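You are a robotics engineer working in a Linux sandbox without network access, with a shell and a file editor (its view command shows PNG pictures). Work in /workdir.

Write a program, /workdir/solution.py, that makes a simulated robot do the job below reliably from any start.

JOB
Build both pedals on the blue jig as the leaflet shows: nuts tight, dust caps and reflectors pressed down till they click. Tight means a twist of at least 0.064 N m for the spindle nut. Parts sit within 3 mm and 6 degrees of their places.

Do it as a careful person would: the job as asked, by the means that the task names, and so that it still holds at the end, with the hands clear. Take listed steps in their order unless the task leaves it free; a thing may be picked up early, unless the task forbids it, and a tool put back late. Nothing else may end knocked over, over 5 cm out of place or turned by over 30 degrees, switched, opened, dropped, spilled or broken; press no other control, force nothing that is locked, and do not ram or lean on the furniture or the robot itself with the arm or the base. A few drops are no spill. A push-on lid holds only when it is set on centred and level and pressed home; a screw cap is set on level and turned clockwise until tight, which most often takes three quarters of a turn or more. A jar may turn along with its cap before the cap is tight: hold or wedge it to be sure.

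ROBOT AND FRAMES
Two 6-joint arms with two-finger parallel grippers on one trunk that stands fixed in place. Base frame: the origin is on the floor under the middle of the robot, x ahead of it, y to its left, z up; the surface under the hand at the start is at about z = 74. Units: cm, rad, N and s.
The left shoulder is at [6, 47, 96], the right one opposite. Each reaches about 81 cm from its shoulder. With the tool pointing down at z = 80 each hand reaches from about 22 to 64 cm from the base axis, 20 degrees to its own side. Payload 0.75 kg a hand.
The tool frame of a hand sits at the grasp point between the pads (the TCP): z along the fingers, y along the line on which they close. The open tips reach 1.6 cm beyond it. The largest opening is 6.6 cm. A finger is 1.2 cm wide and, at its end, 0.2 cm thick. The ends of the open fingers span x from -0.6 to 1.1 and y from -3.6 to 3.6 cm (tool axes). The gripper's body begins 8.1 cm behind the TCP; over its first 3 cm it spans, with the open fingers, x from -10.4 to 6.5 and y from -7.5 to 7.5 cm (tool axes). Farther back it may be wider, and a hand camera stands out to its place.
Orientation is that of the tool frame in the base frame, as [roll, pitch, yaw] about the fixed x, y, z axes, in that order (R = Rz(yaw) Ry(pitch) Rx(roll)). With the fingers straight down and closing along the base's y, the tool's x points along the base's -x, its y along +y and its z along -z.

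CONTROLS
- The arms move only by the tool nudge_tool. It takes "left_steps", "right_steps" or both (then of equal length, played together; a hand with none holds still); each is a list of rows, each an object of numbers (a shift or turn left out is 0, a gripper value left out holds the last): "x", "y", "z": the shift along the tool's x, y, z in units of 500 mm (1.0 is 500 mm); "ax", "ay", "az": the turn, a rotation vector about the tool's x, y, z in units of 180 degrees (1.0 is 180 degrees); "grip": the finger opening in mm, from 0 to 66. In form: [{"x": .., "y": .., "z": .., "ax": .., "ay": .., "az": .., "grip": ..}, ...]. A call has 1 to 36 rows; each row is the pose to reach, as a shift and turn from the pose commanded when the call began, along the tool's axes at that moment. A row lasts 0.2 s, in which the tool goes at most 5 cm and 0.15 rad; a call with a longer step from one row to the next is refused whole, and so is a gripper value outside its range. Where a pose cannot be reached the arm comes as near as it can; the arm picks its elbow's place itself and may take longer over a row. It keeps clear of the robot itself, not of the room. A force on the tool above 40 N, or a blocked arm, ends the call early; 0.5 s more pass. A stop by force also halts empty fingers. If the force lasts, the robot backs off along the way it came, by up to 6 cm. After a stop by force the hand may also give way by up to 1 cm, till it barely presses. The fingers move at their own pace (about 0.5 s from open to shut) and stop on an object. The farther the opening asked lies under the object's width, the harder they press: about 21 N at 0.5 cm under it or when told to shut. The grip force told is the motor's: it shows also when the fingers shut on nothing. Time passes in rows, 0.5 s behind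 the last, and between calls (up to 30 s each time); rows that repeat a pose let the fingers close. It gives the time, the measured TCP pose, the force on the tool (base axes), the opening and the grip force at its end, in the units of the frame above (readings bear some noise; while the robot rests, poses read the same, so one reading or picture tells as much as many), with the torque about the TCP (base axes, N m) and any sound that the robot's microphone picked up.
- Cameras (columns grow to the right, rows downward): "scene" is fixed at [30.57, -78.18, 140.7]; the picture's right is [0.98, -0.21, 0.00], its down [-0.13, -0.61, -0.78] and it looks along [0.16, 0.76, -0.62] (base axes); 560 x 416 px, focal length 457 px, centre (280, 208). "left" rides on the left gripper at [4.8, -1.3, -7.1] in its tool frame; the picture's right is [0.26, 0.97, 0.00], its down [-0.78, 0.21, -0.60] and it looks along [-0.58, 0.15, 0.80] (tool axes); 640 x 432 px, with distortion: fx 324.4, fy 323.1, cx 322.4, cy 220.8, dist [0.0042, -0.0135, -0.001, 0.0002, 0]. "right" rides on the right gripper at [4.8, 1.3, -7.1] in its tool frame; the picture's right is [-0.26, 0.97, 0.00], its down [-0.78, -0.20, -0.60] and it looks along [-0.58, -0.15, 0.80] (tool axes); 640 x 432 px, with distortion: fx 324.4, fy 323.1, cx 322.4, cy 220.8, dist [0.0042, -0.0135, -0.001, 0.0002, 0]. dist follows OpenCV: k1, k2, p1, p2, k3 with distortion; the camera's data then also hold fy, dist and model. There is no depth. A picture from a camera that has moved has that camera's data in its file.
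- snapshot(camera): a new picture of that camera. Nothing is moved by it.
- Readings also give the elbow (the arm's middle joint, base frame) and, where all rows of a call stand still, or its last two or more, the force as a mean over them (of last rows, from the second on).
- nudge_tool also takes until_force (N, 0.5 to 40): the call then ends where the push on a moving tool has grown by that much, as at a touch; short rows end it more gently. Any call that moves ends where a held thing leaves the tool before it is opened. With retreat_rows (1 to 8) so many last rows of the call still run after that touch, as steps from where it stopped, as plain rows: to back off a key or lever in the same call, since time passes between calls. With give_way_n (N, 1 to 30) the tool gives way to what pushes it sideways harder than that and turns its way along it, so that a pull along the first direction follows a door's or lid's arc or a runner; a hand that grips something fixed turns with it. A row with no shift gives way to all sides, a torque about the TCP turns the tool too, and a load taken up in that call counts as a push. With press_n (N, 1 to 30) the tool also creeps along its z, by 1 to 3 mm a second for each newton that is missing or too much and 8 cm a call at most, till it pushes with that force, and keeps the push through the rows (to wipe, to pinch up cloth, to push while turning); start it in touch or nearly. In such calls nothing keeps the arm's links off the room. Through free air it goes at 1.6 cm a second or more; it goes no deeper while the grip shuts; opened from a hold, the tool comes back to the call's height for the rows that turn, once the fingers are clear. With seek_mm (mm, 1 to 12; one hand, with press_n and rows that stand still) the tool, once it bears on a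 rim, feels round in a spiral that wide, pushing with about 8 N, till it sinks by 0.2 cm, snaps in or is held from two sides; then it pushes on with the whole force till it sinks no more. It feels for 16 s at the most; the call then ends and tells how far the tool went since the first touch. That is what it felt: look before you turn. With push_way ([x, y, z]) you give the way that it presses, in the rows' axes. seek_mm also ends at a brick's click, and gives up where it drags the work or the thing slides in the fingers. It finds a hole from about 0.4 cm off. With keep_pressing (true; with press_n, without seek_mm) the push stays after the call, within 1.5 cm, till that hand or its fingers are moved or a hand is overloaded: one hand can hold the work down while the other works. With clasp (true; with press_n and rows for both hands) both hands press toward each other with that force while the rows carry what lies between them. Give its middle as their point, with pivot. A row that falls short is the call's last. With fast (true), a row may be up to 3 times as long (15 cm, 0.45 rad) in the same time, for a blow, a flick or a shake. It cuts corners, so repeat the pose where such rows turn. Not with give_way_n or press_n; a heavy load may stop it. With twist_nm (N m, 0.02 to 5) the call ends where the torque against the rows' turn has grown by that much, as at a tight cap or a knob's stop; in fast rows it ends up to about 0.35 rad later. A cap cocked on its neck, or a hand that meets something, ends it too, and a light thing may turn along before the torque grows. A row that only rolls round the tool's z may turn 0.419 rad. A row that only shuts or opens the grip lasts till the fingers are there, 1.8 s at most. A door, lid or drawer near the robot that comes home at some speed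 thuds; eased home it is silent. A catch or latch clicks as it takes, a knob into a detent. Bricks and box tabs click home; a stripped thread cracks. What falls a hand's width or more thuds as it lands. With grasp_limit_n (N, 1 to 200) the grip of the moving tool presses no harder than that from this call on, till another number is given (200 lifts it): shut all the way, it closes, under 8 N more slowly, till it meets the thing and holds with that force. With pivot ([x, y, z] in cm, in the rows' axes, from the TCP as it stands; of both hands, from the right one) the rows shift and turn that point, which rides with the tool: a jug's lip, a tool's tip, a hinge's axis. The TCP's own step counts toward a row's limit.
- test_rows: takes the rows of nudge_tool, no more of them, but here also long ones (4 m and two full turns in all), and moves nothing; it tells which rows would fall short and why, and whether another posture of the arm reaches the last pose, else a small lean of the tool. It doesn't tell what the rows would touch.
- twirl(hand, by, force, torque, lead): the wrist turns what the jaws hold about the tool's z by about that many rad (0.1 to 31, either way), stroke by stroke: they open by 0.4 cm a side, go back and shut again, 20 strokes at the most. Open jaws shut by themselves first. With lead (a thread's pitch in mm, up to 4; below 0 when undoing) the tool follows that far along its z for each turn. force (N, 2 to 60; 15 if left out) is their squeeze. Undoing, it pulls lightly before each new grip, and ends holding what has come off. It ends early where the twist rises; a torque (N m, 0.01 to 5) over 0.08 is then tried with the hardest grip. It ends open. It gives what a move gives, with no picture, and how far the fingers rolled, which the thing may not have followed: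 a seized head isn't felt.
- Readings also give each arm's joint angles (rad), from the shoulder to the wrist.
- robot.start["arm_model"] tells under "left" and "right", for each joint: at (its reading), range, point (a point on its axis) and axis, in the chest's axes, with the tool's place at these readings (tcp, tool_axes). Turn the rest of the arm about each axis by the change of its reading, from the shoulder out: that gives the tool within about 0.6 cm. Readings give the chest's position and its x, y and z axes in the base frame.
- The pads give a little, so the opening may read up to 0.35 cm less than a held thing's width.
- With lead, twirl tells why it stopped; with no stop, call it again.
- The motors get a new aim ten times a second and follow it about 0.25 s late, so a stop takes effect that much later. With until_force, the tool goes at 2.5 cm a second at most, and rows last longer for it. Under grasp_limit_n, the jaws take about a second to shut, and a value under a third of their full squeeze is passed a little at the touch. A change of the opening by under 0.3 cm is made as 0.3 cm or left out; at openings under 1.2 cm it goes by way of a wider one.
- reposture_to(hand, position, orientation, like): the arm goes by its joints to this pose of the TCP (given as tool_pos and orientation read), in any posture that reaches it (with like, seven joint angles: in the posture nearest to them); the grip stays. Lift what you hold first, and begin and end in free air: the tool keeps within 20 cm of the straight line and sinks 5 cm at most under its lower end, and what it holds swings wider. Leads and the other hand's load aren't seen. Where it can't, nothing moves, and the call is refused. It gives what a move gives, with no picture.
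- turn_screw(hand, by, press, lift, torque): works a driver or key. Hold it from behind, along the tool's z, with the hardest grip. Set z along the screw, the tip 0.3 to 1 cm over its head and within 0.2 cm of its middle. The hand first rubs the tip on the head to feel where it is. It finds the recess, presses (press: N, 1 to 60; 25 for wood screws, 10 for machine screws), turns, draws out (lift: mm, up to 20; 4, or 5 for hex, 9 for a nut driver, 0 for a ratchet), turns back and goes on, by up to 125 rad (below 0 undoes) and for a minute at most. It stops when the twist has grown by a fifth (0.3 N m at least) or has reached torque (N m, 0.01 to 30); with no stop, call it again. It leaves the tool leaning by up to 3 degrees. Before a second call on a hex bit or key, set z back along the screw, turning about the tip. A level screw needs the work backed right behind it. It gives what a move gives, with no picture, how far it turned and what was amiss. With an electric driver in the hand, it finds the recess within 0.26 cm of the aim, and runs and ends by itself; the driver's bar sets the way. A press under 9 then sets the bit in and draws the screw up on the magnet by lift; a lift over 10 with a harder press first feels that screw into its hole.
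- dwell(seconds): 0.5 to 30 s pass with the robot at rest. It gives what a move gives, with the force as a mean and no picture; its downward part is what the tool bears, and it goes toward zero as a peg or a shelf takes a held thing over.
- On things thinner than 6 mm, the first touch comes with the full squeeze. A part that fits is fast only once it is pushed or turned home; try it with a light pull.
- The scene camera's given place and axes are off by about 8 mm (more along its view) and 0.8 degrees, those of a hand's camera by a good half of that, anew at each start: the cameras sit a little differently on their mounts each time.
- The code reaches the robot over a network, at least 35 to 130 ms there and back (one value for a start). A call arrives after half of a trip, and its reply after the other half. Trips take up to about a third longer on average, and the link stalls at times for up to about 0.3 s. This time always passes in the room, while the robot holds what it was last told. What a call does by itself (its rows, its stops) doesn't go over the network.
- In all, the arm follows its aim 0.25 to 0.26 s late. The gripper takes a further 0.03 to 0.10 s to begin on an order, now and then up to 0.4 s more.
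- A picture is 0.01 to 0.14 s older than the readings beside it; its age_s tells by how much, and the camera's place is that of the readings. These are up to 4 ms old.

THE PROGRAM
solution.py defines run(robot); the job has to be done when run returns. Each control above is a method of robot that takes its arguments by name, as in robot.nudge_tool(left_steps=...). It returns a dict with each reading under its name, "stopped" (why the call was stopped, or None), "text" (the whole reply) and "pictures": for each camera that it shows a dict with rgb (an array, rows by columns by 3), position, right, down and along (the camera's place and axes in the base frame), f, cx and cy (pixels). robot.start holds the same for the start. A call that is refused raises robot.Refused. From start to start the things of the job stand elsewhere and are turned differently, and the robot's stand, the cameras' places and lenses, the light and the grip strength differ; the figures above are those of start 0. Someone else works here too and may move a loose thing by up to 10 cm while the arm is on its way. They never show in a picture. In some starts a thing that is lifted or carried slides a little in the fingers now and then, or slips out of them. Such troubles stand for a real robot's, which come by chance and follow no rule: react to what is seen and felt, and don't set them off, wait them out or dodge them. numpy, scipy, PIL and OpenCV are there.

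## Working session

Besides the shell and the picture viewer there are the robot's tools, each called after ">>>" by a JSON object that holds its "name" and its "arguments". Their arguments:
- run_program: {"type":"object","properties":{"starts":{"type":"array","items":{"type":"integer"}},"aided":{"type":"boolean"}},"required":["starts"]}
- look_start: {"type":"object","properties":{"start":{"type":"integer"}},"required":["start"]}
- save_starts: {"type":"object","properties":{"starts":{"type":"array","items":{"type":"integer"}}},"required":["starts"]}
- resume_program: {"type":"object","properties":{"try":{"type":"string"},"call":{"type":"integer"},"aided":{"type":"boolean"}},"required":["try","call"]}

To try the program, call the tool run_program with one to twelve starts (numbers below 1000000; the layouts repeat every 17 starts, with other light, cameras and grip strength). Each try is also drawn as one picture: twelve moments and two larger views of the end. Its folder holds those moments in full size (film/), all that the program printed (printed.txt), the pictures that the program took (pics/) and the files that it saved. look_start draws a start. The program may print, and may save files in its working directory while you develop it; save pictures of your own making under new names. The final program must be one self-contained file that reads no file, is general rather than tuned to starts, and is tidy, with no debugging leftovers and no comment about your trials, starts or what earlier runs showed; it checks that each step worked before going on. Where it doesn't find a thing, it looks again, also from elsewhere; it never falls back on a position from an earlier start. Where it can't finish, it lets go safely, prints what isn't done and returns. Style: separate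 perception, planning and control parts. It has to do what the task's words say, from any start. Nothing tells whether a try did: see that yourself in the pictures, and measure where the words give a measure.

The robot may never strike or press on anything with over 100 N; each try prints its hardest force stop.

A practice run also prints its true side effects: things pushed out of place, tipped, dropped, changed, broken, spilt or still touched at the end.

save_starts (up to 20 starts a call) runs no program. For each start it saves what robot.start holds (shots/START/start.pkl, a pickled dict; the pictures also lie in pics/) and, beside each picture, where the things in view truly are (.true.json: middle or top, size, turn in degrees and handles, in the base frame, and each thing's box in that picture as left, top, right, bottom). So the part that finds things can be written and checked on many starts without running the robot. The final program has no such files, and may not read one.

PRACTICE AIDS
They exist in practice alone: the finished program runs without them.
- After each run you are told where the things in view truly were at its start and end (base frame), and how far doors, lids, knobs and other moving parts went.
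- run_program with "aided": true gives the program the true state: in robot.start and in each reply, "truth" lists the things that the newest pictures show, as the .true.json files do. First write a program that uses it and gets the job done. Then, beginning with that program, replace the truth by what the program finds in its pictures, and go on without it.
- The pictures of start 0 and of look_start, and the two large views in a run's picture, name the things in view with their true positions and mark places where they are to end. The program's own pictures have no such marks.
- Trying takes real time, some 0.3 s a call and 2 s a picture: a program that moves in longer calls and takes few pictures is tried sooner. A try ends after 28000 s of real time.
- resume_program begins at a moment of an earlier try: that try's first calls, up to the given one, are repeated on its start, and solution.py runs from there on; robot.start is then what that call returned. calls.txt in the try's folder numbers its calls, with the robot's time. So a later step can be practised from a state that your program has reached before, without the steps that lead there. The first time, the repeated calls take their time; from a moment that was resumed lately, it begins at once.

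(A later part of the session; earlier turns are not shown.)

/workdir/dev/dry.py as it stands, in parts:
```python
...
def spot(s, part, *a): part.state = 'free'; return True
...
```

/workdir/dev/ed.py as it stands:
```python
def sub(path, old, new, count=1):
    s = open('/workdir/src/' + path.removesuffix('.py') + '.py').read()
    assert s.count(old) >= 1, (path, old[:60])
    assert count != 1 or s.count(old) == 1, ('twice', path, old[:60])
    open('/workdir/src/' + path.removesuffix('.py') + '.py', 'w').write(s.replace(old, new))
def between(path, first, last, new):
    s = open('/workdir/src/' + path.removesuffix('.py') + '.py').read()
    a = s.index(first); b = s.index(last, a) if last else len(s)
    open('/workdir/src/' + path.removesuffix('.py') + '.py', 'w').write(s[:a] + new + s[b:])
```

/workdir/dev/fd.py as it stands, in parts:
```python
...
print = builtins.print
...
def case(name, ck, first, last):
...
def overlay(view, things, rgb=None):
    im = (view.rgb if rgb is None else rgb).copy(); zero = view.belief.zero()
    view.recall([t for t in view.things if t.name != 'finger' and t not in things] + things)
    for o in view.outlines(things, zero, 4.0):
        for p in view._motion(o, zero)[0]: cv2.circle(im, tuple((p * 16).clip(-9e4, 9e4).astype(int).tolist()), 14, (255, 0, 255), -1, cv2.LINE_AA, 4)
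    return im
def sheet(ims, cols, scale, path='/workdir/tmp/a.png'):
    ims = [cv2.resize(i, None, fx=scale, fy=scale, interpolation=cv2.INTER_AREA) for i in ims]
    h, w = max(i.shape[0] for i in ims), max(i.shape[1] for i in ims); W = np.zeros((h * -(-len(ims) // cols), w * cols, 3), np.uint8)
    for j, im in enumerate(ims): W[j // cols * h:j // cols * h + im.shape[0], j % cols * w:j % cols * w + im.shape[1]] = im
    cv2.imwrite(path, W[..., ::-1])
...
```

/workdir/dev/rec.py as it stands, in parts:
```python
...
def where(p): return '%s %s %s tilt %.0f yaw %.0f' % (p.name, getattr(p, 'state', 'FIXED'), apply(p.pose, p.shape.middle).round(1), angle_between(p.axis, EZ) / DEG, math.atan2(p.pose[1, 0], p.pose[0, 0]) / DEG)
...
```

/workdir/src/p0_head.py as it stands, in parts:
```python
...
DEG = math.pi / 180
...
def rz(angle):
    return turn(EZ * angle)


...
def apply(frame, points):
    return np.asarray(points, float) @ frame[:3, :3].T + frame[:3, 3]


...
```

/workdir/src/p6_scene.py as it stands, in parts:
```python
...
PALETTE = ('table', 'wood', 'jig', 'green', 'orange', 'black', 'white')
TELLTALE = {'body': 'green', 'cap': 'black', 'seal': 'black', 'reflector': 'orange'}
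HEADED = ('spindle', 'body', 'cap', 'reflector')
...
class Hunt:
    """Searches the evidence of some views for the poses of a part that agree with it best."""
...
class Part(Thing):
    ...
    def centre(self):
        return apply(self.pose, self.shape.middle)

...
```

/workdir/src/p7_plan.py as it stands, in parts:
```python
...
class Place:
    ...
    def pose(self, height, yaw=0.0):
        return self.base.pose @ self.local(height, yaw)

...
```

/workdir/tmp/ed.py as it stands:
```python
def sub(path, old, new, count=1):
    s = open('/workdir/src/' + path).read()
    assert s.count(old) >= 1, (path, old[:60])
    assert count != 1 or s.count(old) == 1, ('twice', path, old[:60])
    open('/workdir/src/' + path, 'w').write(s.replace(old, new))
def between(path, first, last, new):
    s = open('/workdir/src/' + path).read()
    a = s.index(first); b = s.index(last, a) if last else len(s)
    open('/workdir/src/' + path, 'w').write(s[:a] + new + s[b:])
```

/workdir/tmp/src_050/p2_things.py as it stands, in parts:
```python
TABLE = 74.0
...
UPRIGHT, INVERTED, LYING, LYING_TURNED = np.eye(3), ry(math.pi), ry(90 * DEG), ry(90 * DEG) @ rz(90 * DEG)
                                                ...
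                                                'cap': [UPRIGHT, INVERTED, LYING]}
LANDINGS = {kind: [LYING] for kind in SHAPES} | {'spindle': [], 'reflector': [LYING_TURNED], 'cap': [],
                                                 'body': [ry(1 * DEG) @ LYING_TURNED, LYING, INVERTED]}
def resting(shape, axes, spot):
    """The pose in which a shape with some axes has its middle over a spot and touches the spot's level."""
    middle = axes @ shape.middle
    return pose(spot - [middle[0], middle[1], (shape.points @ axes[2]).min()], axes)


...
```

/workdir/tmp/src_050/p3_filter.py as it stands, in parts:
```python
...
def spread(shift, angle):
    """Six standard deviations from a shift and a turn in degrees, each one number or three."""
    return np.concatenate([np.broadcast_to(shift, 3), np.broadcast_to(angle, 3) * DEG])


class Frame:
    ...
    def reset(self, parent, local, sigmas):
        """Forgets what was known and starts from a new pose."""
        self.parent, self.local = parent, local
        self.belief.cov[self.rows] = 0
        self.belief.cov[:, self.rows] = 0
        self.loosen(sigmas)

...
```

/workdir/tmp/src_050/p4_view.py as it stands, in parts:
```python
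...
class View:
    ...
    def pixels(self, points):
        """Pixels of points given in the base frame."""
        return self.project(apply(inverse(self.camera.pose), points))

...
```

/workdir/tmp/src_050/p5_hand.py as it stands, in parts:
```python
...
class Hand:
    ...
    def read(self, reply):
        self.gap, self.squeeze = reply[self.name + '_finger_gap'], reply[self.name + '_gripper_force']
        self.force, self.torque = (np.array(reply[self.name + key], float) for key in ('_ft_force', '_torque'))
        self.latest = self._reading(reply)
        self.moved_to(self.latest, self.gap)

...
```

View /workdir/tmp/a.png

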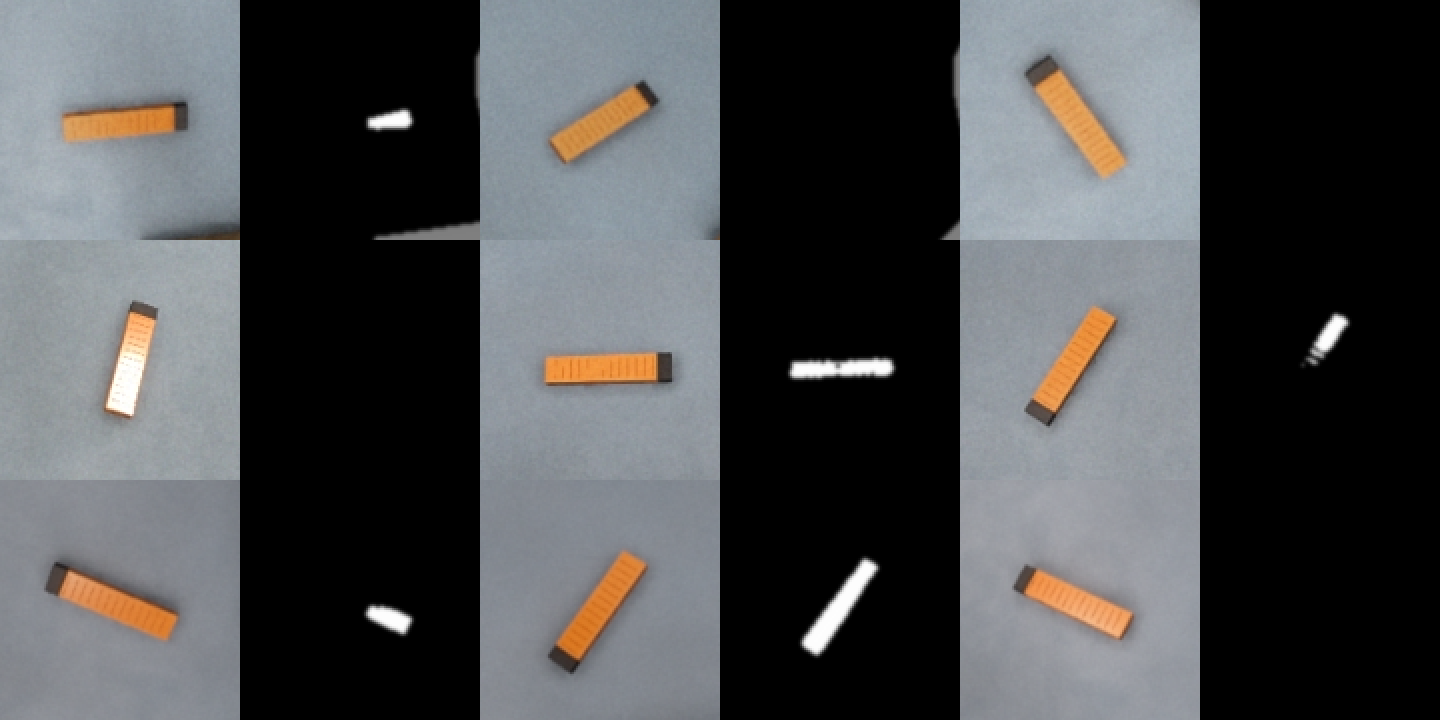

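```bash
cd /workdir/dev; python - <<'EOF'
from ed import *
sub('p6_scene', "TELLTALE = {'body': 'green', 'cap': 'black', 'seal': 'black', 'reflector': 'orange'}", "TELLTALE = {'body': 'green', 'cap': 'black', 'seal': 'black'}")
EOF
cd ..; grep -H -E "FIND refl" runs/050_start1{60,61,62,63,64,65}/log.txt runs/049_start15{0,3}/log.txt | awk -F: '{k=$1; if (c[k]++<3) print}' | cut -c6-110
cat > /workdir/tmp/t1.py <<'EOF'
exec(open('/workdir/dev/fd.py').read())
ims = []
for name in sys.argv[1:]:
    name, *which = name.split(':')
    ls = [x for x in open(f'/workdir/runs/{name}/log.txt') if 'FIND refl' in x]; l = ls[int(which[0]) if which else 0]; n = int(l.split()[0][1:])
    ck = max(k for k in (int(os.path.basename(f)[:-4]) for f in glob.glob(f'/workdir/runs/{name}/ck/*')) if k <= n)
    job, views = case(name, ck, n + 1, n + 8); views = views[:3]
    part = [p for p in job.scene.parts if p.name == 'reflector' and p.state == 'lost']
    if not part: print(name, 'no lost part in ck'); continue
    part = part[0]; last = np.array([*part.centre[:2], TABLE + 2])
    leads = Hunt(job.scene, part, views).leads(last, 30)
    print(name, 'leads', [apply(T, part.shape.middle).round(1) for T in leads])
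    if leads:
        part.reset(None, leads[0], spread(0, 0)); ok = job.scene.spot(part, views, part.centre, 6); print('   ', ok, where(part), 'axis', part.axis)
        for v in views:
            im = overlay(v, [part]); p = v.pixels(part.centre[None])[0].astype(int); x, y = np.clip(p - 60, 0, [520, 312]); ims.append(im[y:y + 120, x:x + 120])
sheet(ims, 9, 1.5)
EOF
OMP_NUM_THREADS=1 python /workdir/tmp/t1.py 050_start160 050_start162 050_start163 050_start164 050_start165 050_start161 049_start153 049_start150
```

```text
050_start160/log.txt:#1607 FIND reflector lost [46.5 50.7 77.1] tilt 2 yaw 53
050_start160/log.txt:#1640 FIND reflector lost [46.5 50.7 79.1] tilt 0 yaw 0
050_start160/log.txt:#1673 FIND reflector lost [46.5 50.7 79.1] tilt 0 yaw 0
050_start161/log.txt:#1332 FIND reflector lost [52.8 -6.3 83.6] tilt 0 yaw -99
050_start161/log.txt:#1347 FIND reflector lost [ 47.5 -10.9  74.3] tilt 90 yaw -11
050_start161/log.txt:#1365 FIND reflector lost [ 47.6 -10.9  74.1] tilt 87 yaw -14
050_start162/log.txt:#1642 FIND reflector lost [34.9  2.2 74.2] tilt 90 yaw -14
050_start162/log.txt:#1676 FIND reflector lost [34.9  2.2 79.1] tilt 0 yaw 0
050_start162/log.txt:#1779 FIND reflector lost [34.9  2.2 79.1] tilt 0 yaw 0
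050_start163/log.txt:#1478 FIND reflector lost [ 42.9 -52.1  76.9] tilt 146 yaw -39
050_start163/log.txt:#1511 FIND reflector lost [ 42.9 -52.1  79.1] tilt 0 yaw 0
050_start163/log.txt:#1543 FIND reflector lost [ 42.9 -52.1  79.1] tilt 0 yaw 0
050_start164/log.txt:#1448 FIND reflector lost [58.2 -1.7 83.6] tilt 0 yaw 167
050_start164/log.txt:#1492 FIND reflector lost [58.2 -1.7 79.1] tilt 0 yaw 0
050_start164/log.txt:#1532 FIND reflector lost [58.2 -1.7 79.1] tilt 0 yaw 0
050_start165/log.txt:#1341 FIND reflector lost [49.9  6.7 83.5] tilt 0 yaw 13
050_start165/log.txt:#1358 FIND reflector lost [43.8 -2.1 74. ] tilt 89 yaw -30
050_start165/log.txt:#1375 FIND reflector lost [44.  -1.5 74.1] tilt 90 yaw -29
049_start153/log.txt:#1619 FIND reflector lost [ 46.3 -50.6  77.1] tilt 4 yaw 146
049_start153/log.txt:#1787 FIND reflector lost [ 46.3 -50.6  79.1] tilt 0 yaw 0
049_start153/log.txt:#1848 FIND reflector lost [50.4 -2.5 83.2] tilt 3 yaw 134
050_start160 leads [array([48.8, 48.1, 74.2]), array([54.5, 39.8, 74.7])]
    True reflector free [48.8 48.1 74.2] tilt 90 yaw -130 axis [ 0.98 -0.18 -0.  ]
050_start162 leads [array([34.5, -0.1, 74.2]), array([53.8, 12.8, 75. ])]
    True reflector free [34.5 -0.2 74.2] tilt 90 yaw -133 axis [-0.19 -0.98  0.  ]
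050_start163 leads [array([ 44. , -50.9,  76.7])]
    True reflector free [ 43.6 -51.2  77.1] tilt 0 yaw 147 axis [0. 0. 1.]
050_start164 leads [array([64.9,  2.1, 74.8]), array([53.5,  5.4, 77.3]), array([ 58.2, -10.5,  74.7])]
    True reflector free [64.9  2.  74.7] tilt 90 yaw 130 axis [0.77 0.64 0.01]
050_start165 leads [array([44. , -1.5, 74.1]), array([58. ,  9.8, 76.8]), array([57.8, -5.9, 74.8])]
    True reflector free [44.  -1.5 74.1] tilt 90 yaw 146 axis [0.49 0.87 0.01]
050_start161 leads [array([47. , -6.1, 74.5]), array([52.7,  3.2, 74.2])]
    False reflector lost [47.  -6.1 74.5] tilt 95 yaw 161 axis [ 0.61  0.79 -0.08]
049_start153 leads [array([ 43.7, -48.5,  74.2]), array([ 70.4, -31.9,  77.7])]
    True reflector free [ 43.6 -48.5  74.2] tilt 90 yaw -51 axis [-0.85  0.53 -0.01]Traceback (most recent call last):
  File "/workdir/tmp/t1.py", line 5, in <module>
    ls = [x for x in open(f'/workdir/runs/{name}/log.txt') if 'FIND refl' in x]; l = ls[int(which[0]) if which else 0]; n = int(l.split()[0][1:])
                                                                                     ~~^^^^^^^^^^^^^^^^^^^^^^^^^^^^^^^
IndexError: list index out of range
```

View /workdir/tmp/a.png

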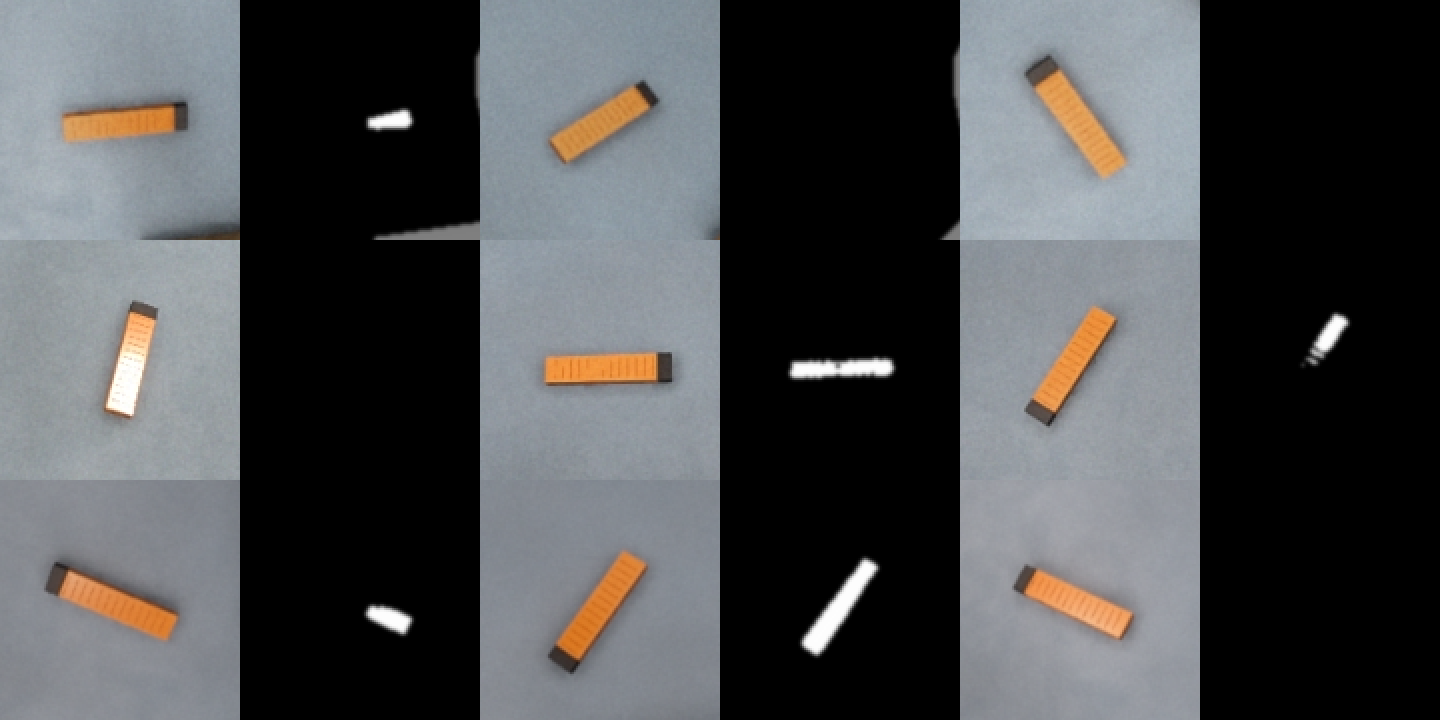

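```bash
cd /workdir; sh() { awk -v a=$2 -v b=$3 '{n=substr($1,2)+0} n>=a && n<=b' runs/050_start$1/log.txt | grep -v -E "look|PRINT|track body|neither|leads|BUILD" | sed 's/array//g; s/  */ /g' | cut -c1-150; }; echo 162; sh 162 1568 1642; echo 165; sh 165 1391 1480
```

```text
162
#1568 MISHAP the reflector does not go in
#1568 SET_DOWN left
#1570 track reflector 0.81/52 (([1.44, 0.22, 4.92]), ([-124.75, -125.44, 14.08]))
#1572 settled [-0.82 -1.78 0.11] F [-2. 0.3 0.8]
#1577 grip 1.6 gap 1.59 N 0.1 Fz -2.6 tz -0.02
#1579 spot True reflector free [53.3 43.7 74.7] tilt 95 yaw -93 [(1579, 'refle 0.91/74')]
#1579 MISHAP no grasp takes the reflector to its place
#1579 plan 74.2 left REST pt [0. 0. 3.2] skew 45 way 0 az -33 lean 0 at [53.2 44.2 75.8] -> az -75 lean 30 at [40.9 0.2 75.4]
#1579 INSPECT left
#1581 spot True reflector free [53.4 43.6 74.4] tilt 95 yaw 102 [(1581, 'refle 0.77/115')]
#1581 plan 76.8 left REST pt [0. 0. 3.2] skew 45 way 0 az 38 lean 2 at [53.4 43.2 75.5] -> az -145 lean 30 at [34.3 0.1 75.4]
#1581 PICK left
#1583 track reflector 0.79/142 reflector free [53.5 43.7 74.2] tilt 95 yaw 105
#1585 track reflector 0.74/160 reflector free [53.4 43.7 74.2] tilt 95 yaw 107
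#1589 settled [1.99 0.15 2.57] F [-1.1 0.4 1.4]
#1590 track reflector 0.73/186 reflector free [53.5 43.7 74.2] tilt 94 yaw 109
#1593 settled [0.31 0.53 3.67] F [-6.2 2.5 8.3]
#1594 grip 0 gap 0.0 N 20.9 Fz 0.5 tz -0.01
#1595 grip 3.6 gap 3.57 N 0.1 Fz 3.4 tz -0.04
#1595 MISHAP the fingers missed the reflector
#1596 plan 62.5 left REST pt [0. 0. 3.2] skew 0 way 0 az 109 lean -4 at [54. 43.4 75.3] -> az -100 lean 0 at [37.9 8.6 75.4]
#1596 INSPECT left
#1598 spot True reflector free [53.9 45.6 74.2] tilt 90 yaw 152 [(1598, 'refle 0.97/138')]
#1598 plan 59.3 left REST pt [0. 0. 3.2] skew 0 way 0 az 152 lean -0 at [54.3 45.6 75.4] -> az -100 lean 0 at [37.9 8.6 75.4]
#1598 PICK left
#1600 track reflector 0.96/151 reflector free [54. 45.6 74.1] tilt 91 yaw -162
#1602 track reflector 0.95/167 reflector free [53.9 45.7 74.1] tilt 91 yaw -149
#1604 settled [-0.27 -0.72 1.5 ] F [-2.5 -0.6 1.3]
#1605 track reflector 0.81/192 reflector free [53.9 45.7 74.1] tilt 92 yaw -148
#1610 settled [-0.26 -0.1 0.58] F [-1.4 -0.8 3.1]
#1611 grip 0 gap 1.28 N 27.2 Fz 3.8 tz 0.01
#1613 track reflector 0.88/173 (([ 3.42, -0.02, 1.29]), ([ -0.73, -88.31, -0.51]))
#1613 plan 59.1 left REST pt [0. 0. 3.2] skew 0 way 0 az -141 lean -2 at [54.1 45.9 77.9] -> az -101 lean 2 at [33.9 -0.3 75.6]
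#1613 SET_DOWN left
#1615 track reflector 0.81/175 (([ 3.42, -0.03, 1.23]), ([ -0.78, -87.7 , -0.74]))
#1618 settled [ 1.54 1.28 -0.46] F [0. 1.6 0.7]
#1622 grip 2.2800000000000002 gap 2.29 N 0.0 Fz -2.5 tz 0.0
#1624 spot True reflector free [34.9 2.2 74.2] tilt 90 yaw -14 [(1624, 'refle 0.70/125')]
#1624 SWEEP left
#1626 grip 0 gap 0.0 N 21.4 Fz -0.9 tz 0.0
#1630 settled [1.15 0.66 0.14] F [0.4 0.7 1.6]
#1633 swept by -38 body built [53.7 7.5 82.1] tilt 0 yaw 51
#1633 SWEEP left
#1635 grip 0 gap 0.0 N 20.6 Fz 2.3 tz -0.07
#1637 settled [-0.18 -0.06 1.22] F [1.8 0.2 2. ]
#1640 swept by -40 body built [53.7 7.5 82.2] tilt 0 yaw 12
#1640 plan 16.2 left final pt [0. 0. 3.2] skew 0 way 0 az -101 lean -30 at [35.1 3.2 75.1] -> az 12 lean 60 at [48.6 6.4 88.3]
#1640 INSPECT left
#1642 spot False reflector lost [34.9 2.2 74.2] tilt 90 yaw -14 [(1642, 'refle 0.34/163')]
#1642 MISHAP the reflector is no longer there
#1642 FIND reflector lost [34.9 2.2 74.2] tilt 90 yaw -14
165
#1391 spot True reflector free [44. -1.6 74.2] tilt 82 yaw 161 [(1386, 'refle 0.92/121'), (1389, 'refle 0.29/96'), (1391, 'refle 0.53/102')]
#1391 MISHAP no grasp takes the reflector to its place
#1391 FIND reflector lost [44. -1.6 74.2] tilt 82 yaw 161
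#1433 spot True reflector free [44. -1.6 74.1] tilt 87 yaw 144 [(1427, 'refle 0.91/119'), (1430, 'refle 0.47/103'), (1433, 'refle 0.48/92')]
#1433 MISHAP no grasp takes the reflector to its place
#1433 FIND reflector lost [44. -1.6 74.1] tilt 87 yaw 144
#1450 spot True reflector free [44. -1.5 74.2] tilt 94 yaw 159 [(1444, 'refle 0.90/103'), (1447, 'refle 0.49/105'), (1450, 'refle 0.72/88')]
#1450 plan 74.2 right REST pt [0. 0. 3.2] skew 45 way 0 az 58 lean -17 at [43.5 -1.9 75.2] -> az 95 lean -45 at [ 48. -49. 74.9]
#1450 INSPECT right
#1452 spot True reflector free [43.9 -1.7 74.2] tilt 90 yaw -100 [(1452, 'refle 0.95/128')]
#1452 plan 49.9 right REST pt [0. 0. 3.2] skew 0 way 0 az 61 lean 45 at [43.7 -2.2 75.3] -> az 100 lean 45 at [38.1 -9.5 75.3]
#1452 PICK right
#1454 track reflector 0.92/78 reflector free [43.9 -1.7 74.2] tilt 90 yaw -109
#1456 track reflector 0.92/108 reflector free [43.9 -1.7 74.2] tilt 91 yaw -100
#1459 settled [ 0.16 -1.14 1.03] F [-0.7 -2.4 2.5]
#1460 track reflector 0.94/120 reflector free [43.9 -1.7 74.3] tilt 91 yaw -97
#1464 settled [-1.66 6.52 2.69] F [-2.1 -2. 2.9]
#1465 grip 0 gap 1.29 N 24.1 Fz 2.9 tz -0.07
#1467 track reflector 0.93/99 (([ 3.2 , -0.01, -1.15]), ([ -0.23, -44.02, -0.16]))
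#1467 plan 46.7 right REST pt [0. 0. 3.2] skew 0 way 0 az 62 lean 46 at [43.4 -1.1 78.9] -> az 100 lean 46 at [38. -9. 75.7]
#1467 SET_DOWN right
#1469 track reflector 0.65/101 (([ 3.21, -0.01, -1.15]), ([ -0.32, -44.02, -0.14]))
#1471 settled [-1.3 0.9 -0.54] F [-1.7 -0.8 2.3]
#1474 grip 2.2800000000000002 gap 2.28 N 0.2 Fz -2.7 tz -0.08
#1476 spot True reflector free [38. -8.5 74.2] tilt 91 yaw -70 [(1476, 'refle 0.64/98')]
#1476 plan 16.5 left final pt [0. 0. 3.2] skew 0 way 0 az -79 lean -31 at [37.9 -7.5 75.1] -> az 13 lean 60 at [48.9 6.4 88.2]
#1477 INSPECT left
#1479 spot False reflector lost [38. -8.5 74.2] tilt 91 yaw -70 [(1479, 'refle 0.61/170')]
#1479 MISHAP the reflector is no longer there
#1479 FIND reflector lost [38. -8.5 74.2] tilt 91 yaw -70
```

```bash
cd /workdir/dev; python - <<'EOF'
from ed import *
sub('p2_things', "'reflector': [LYING_TURNED], 'cap': [],", "'reflector': [LYING_TURNED, UPRIGHT], 'cap': [],")
EOF
cat > /workdir/tmp/t2.py <<'EOF'
exec(open('/workdir/dev/fd.py').read())
ims = []
for name, ck, n, at_, az in (('050_start162', 1596, 1624, (34.2, .1), 80), ('050_start162', 1596, 1642, (34.9, 2.2), 80), ('050_start165', 1433, 1476, (38, -9), 100), ('050_start165', 1433, 1479, (38, -8.5), 100), ('050_start160', 1594, 1607, (46.5, 50.7), None), ('050_start163', 1466, 1476, (43, -52), None), ('050_start163', 1476, 1478, (43, -52), None), ('050_start162', 1568, 1579, (53, 45), None), ('050_start162', 1579, 1581, (53.3, 43.7), 90)):
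    job, views = case(name, ck, n, n); sc = job.scene
    part = [p.part for p in job.places if not p.done][0]
    part.state = 'free'; part.holder = None
    part.reset(None, resting(part.shape, rz(az * DEG) @ LYING if az else UPRIGHT, np.array([*at_, TABLE])), spread(0, 0))
    ok = sc.spot(part, views, part.centre, 18); print(name, n, ok, where(part), 'axis', part.axis, 'normal', part.pose[:3, 0])
    v = views[0]; im = overlay(v, [part]); p = v.pixels(part.centre[None])[0].astype(int); x, y = np.clip(p - 110, 0, [420, 212]); ims.append(im[y:y + 220, x:x + 220])
sheet(ims, 5, 1.2)
EOF
OMP_NUM_THREADS=1 python /workdir/tmp/t2.py
```

```text
050_start162 1624 True reflector free [34.5 -0.2 74.1] tilt 91 yaw 99 axis [-0.19 -0.98 -0.02] normal [-0.    0.02 -1.  ]
050_start162 1642 True reflector free [34.6 -0.3 74.2] tilt 90 yaw 169 axis [-0.19 -0.98  0.  ] normal [-0.01  0.   -1.  ]
050_start165 1476 True reflector free [38.2 -9.  74.6] tilt 92 yaw -52 axis [-0.19  0.98 -0.04] normal [ 0.03 -0.04 -1.  ]
050_start165 1479 True reflector free [38.1 -8.4 74.7] tilt 81 yaw 161 axis [-0.17  0.97  0.16] normal [-0.29  0.1  -0.95]
050_start160 1607 True reflector free [48.9 48.1 74.2] tilt 91 yaw 161 axis [ 0.98 -0.18 -0.02] normal [-0.02  0.01 -1.  ]
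050_start163 1476 True reflector free [ 43.5 -51.4  77.1] tilt 1 yaw -31 axis [-0.01 -0.01  1.  ] normal [ 0.85 -0.52  0.  ]
050_start163 1478 True reflector free [ 43.7 -51.2  77.1] tilt 0 yaw -35 axis [-0.   -0.01  1.  ] normal [ 0.82 -0.57 -0.  ]
050_start162 1579 True reflector free [53.3 43.7 74.2] tilt 91 yaw -172 axis [ 1.    0.08 -0.02] normal [-0.02 -0.   -1.  ]
050_start162 1581 True reflector free [53.2 43.6 74.7] tilt 99 yaw 156 axis [ 0.99  0.08 -0.15] normal [-0.15  0.07 -0.99]
```

View /workdir/tmp/a.png

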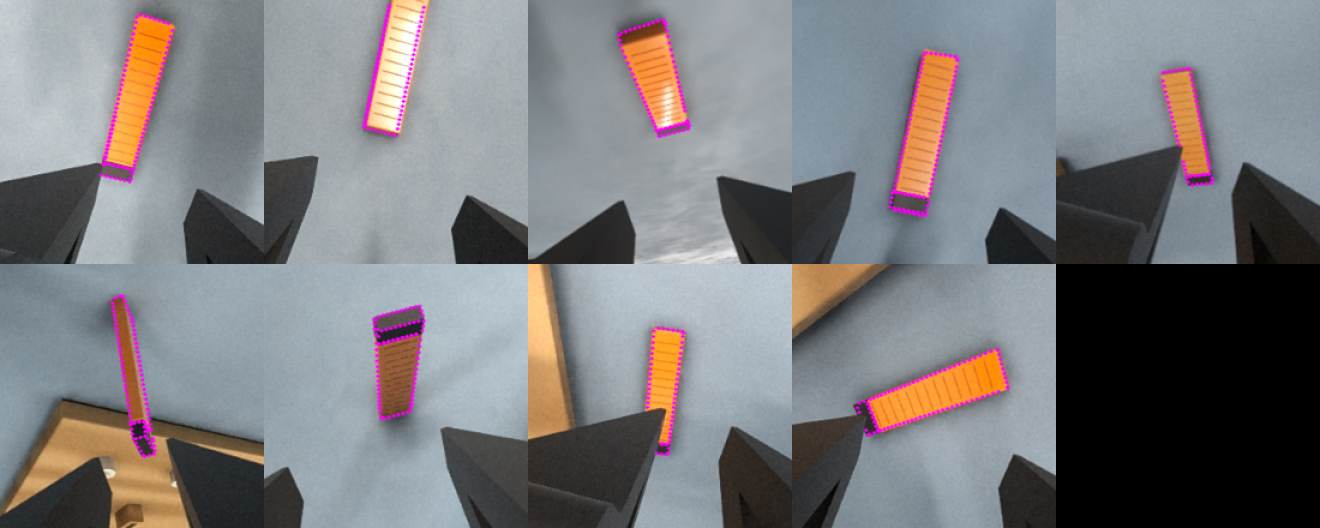

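```bash
cd /workdir; ls; ls src dev tmp | head -150; wc -l src/*.py
```

```text
__pycache__
dev
log.txt
mk.sh
pics
runs
shots
solution.py
src
start0
tmp
dev:
an1.py
an2.py
an3.py
an4.py
an5.py
an6.py
an7.py
an8.py
an9.py
base.py
base0.py
cc.py
cl.py
drop.py
dry.py
dryall.sh
drysum.py
e0.py
e1.py
e2.py
e3.py
e4.py
e5.py
e6.py
e7.py
ed.py
f1.py
f10.py
f2.py
f3.py
f4.py
f5.py
f6.py
f7.py
f8.py
f9.py
fake.py
fd.py
fe.py
feas.py
geo.json
geo.py
gf.py
gm.py
jigpos.py
k1.py
k2.py
k3.py
k4.py
k5.py
k6.py
ld.py
lf.py
lg.py
lib.py
lifts.py
ms.sh
only_survey.py
pr.py
rec.py
rerun.py
res.sh
rf.py
rp.py
s0.py
sheet.py
sl.py
st.py
stop_on.py
t1.py
t2.py
t3.py
t4.py
t5.py
tg.py
tq.py
vs.py
washers.py
washseq.py
washseq2.py
x2.py
x3.py
x4.py
x5.py
x6.py
x7.py
x8.py
x9.py
zoom.py

src:
p0_head.py
p1_shape.py
p2_things.py
p3_filter.py
p4_view.py
p5_hand.py
p6_scene.py
p7_plan.py
p8_arm.py
p9_skills.py
pa_job.py

tmp:
a.png
b.pkl
b.png
base
cases.py
chk
dry0
dry0.out
dry1
dry1.out
dry10
dry10.out
dry11
dry11.out
dry12
dry12.out
dry13
dry13.out
dry14
dry14.out
dry15
dry15.out
dry16
dry16.out
dry2
dry2.out
dry3
dry3.out
dry3_old.txt
dry4
dry4.out
dry5
dry5.out
dry6
dry6.out
dry7
dry7.out
dry8
dry8.out
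dry9
dry9.out
drysum_old.txt
e.py
ed.py
f1.out
    89 src/p0_head.py
   118 src/p1_shape.py
   122 src/p2_things.py
   120 src/p3_filter.py
   274 src/p4_view.py
   140 src/p5_hand.py
   431 src/p6_scene.py
   485 src/p7_plan.py
   114 src/p8_arm.py
   462 src/p9_skills.py
   330 src/pa_job.py
  2685 total
```

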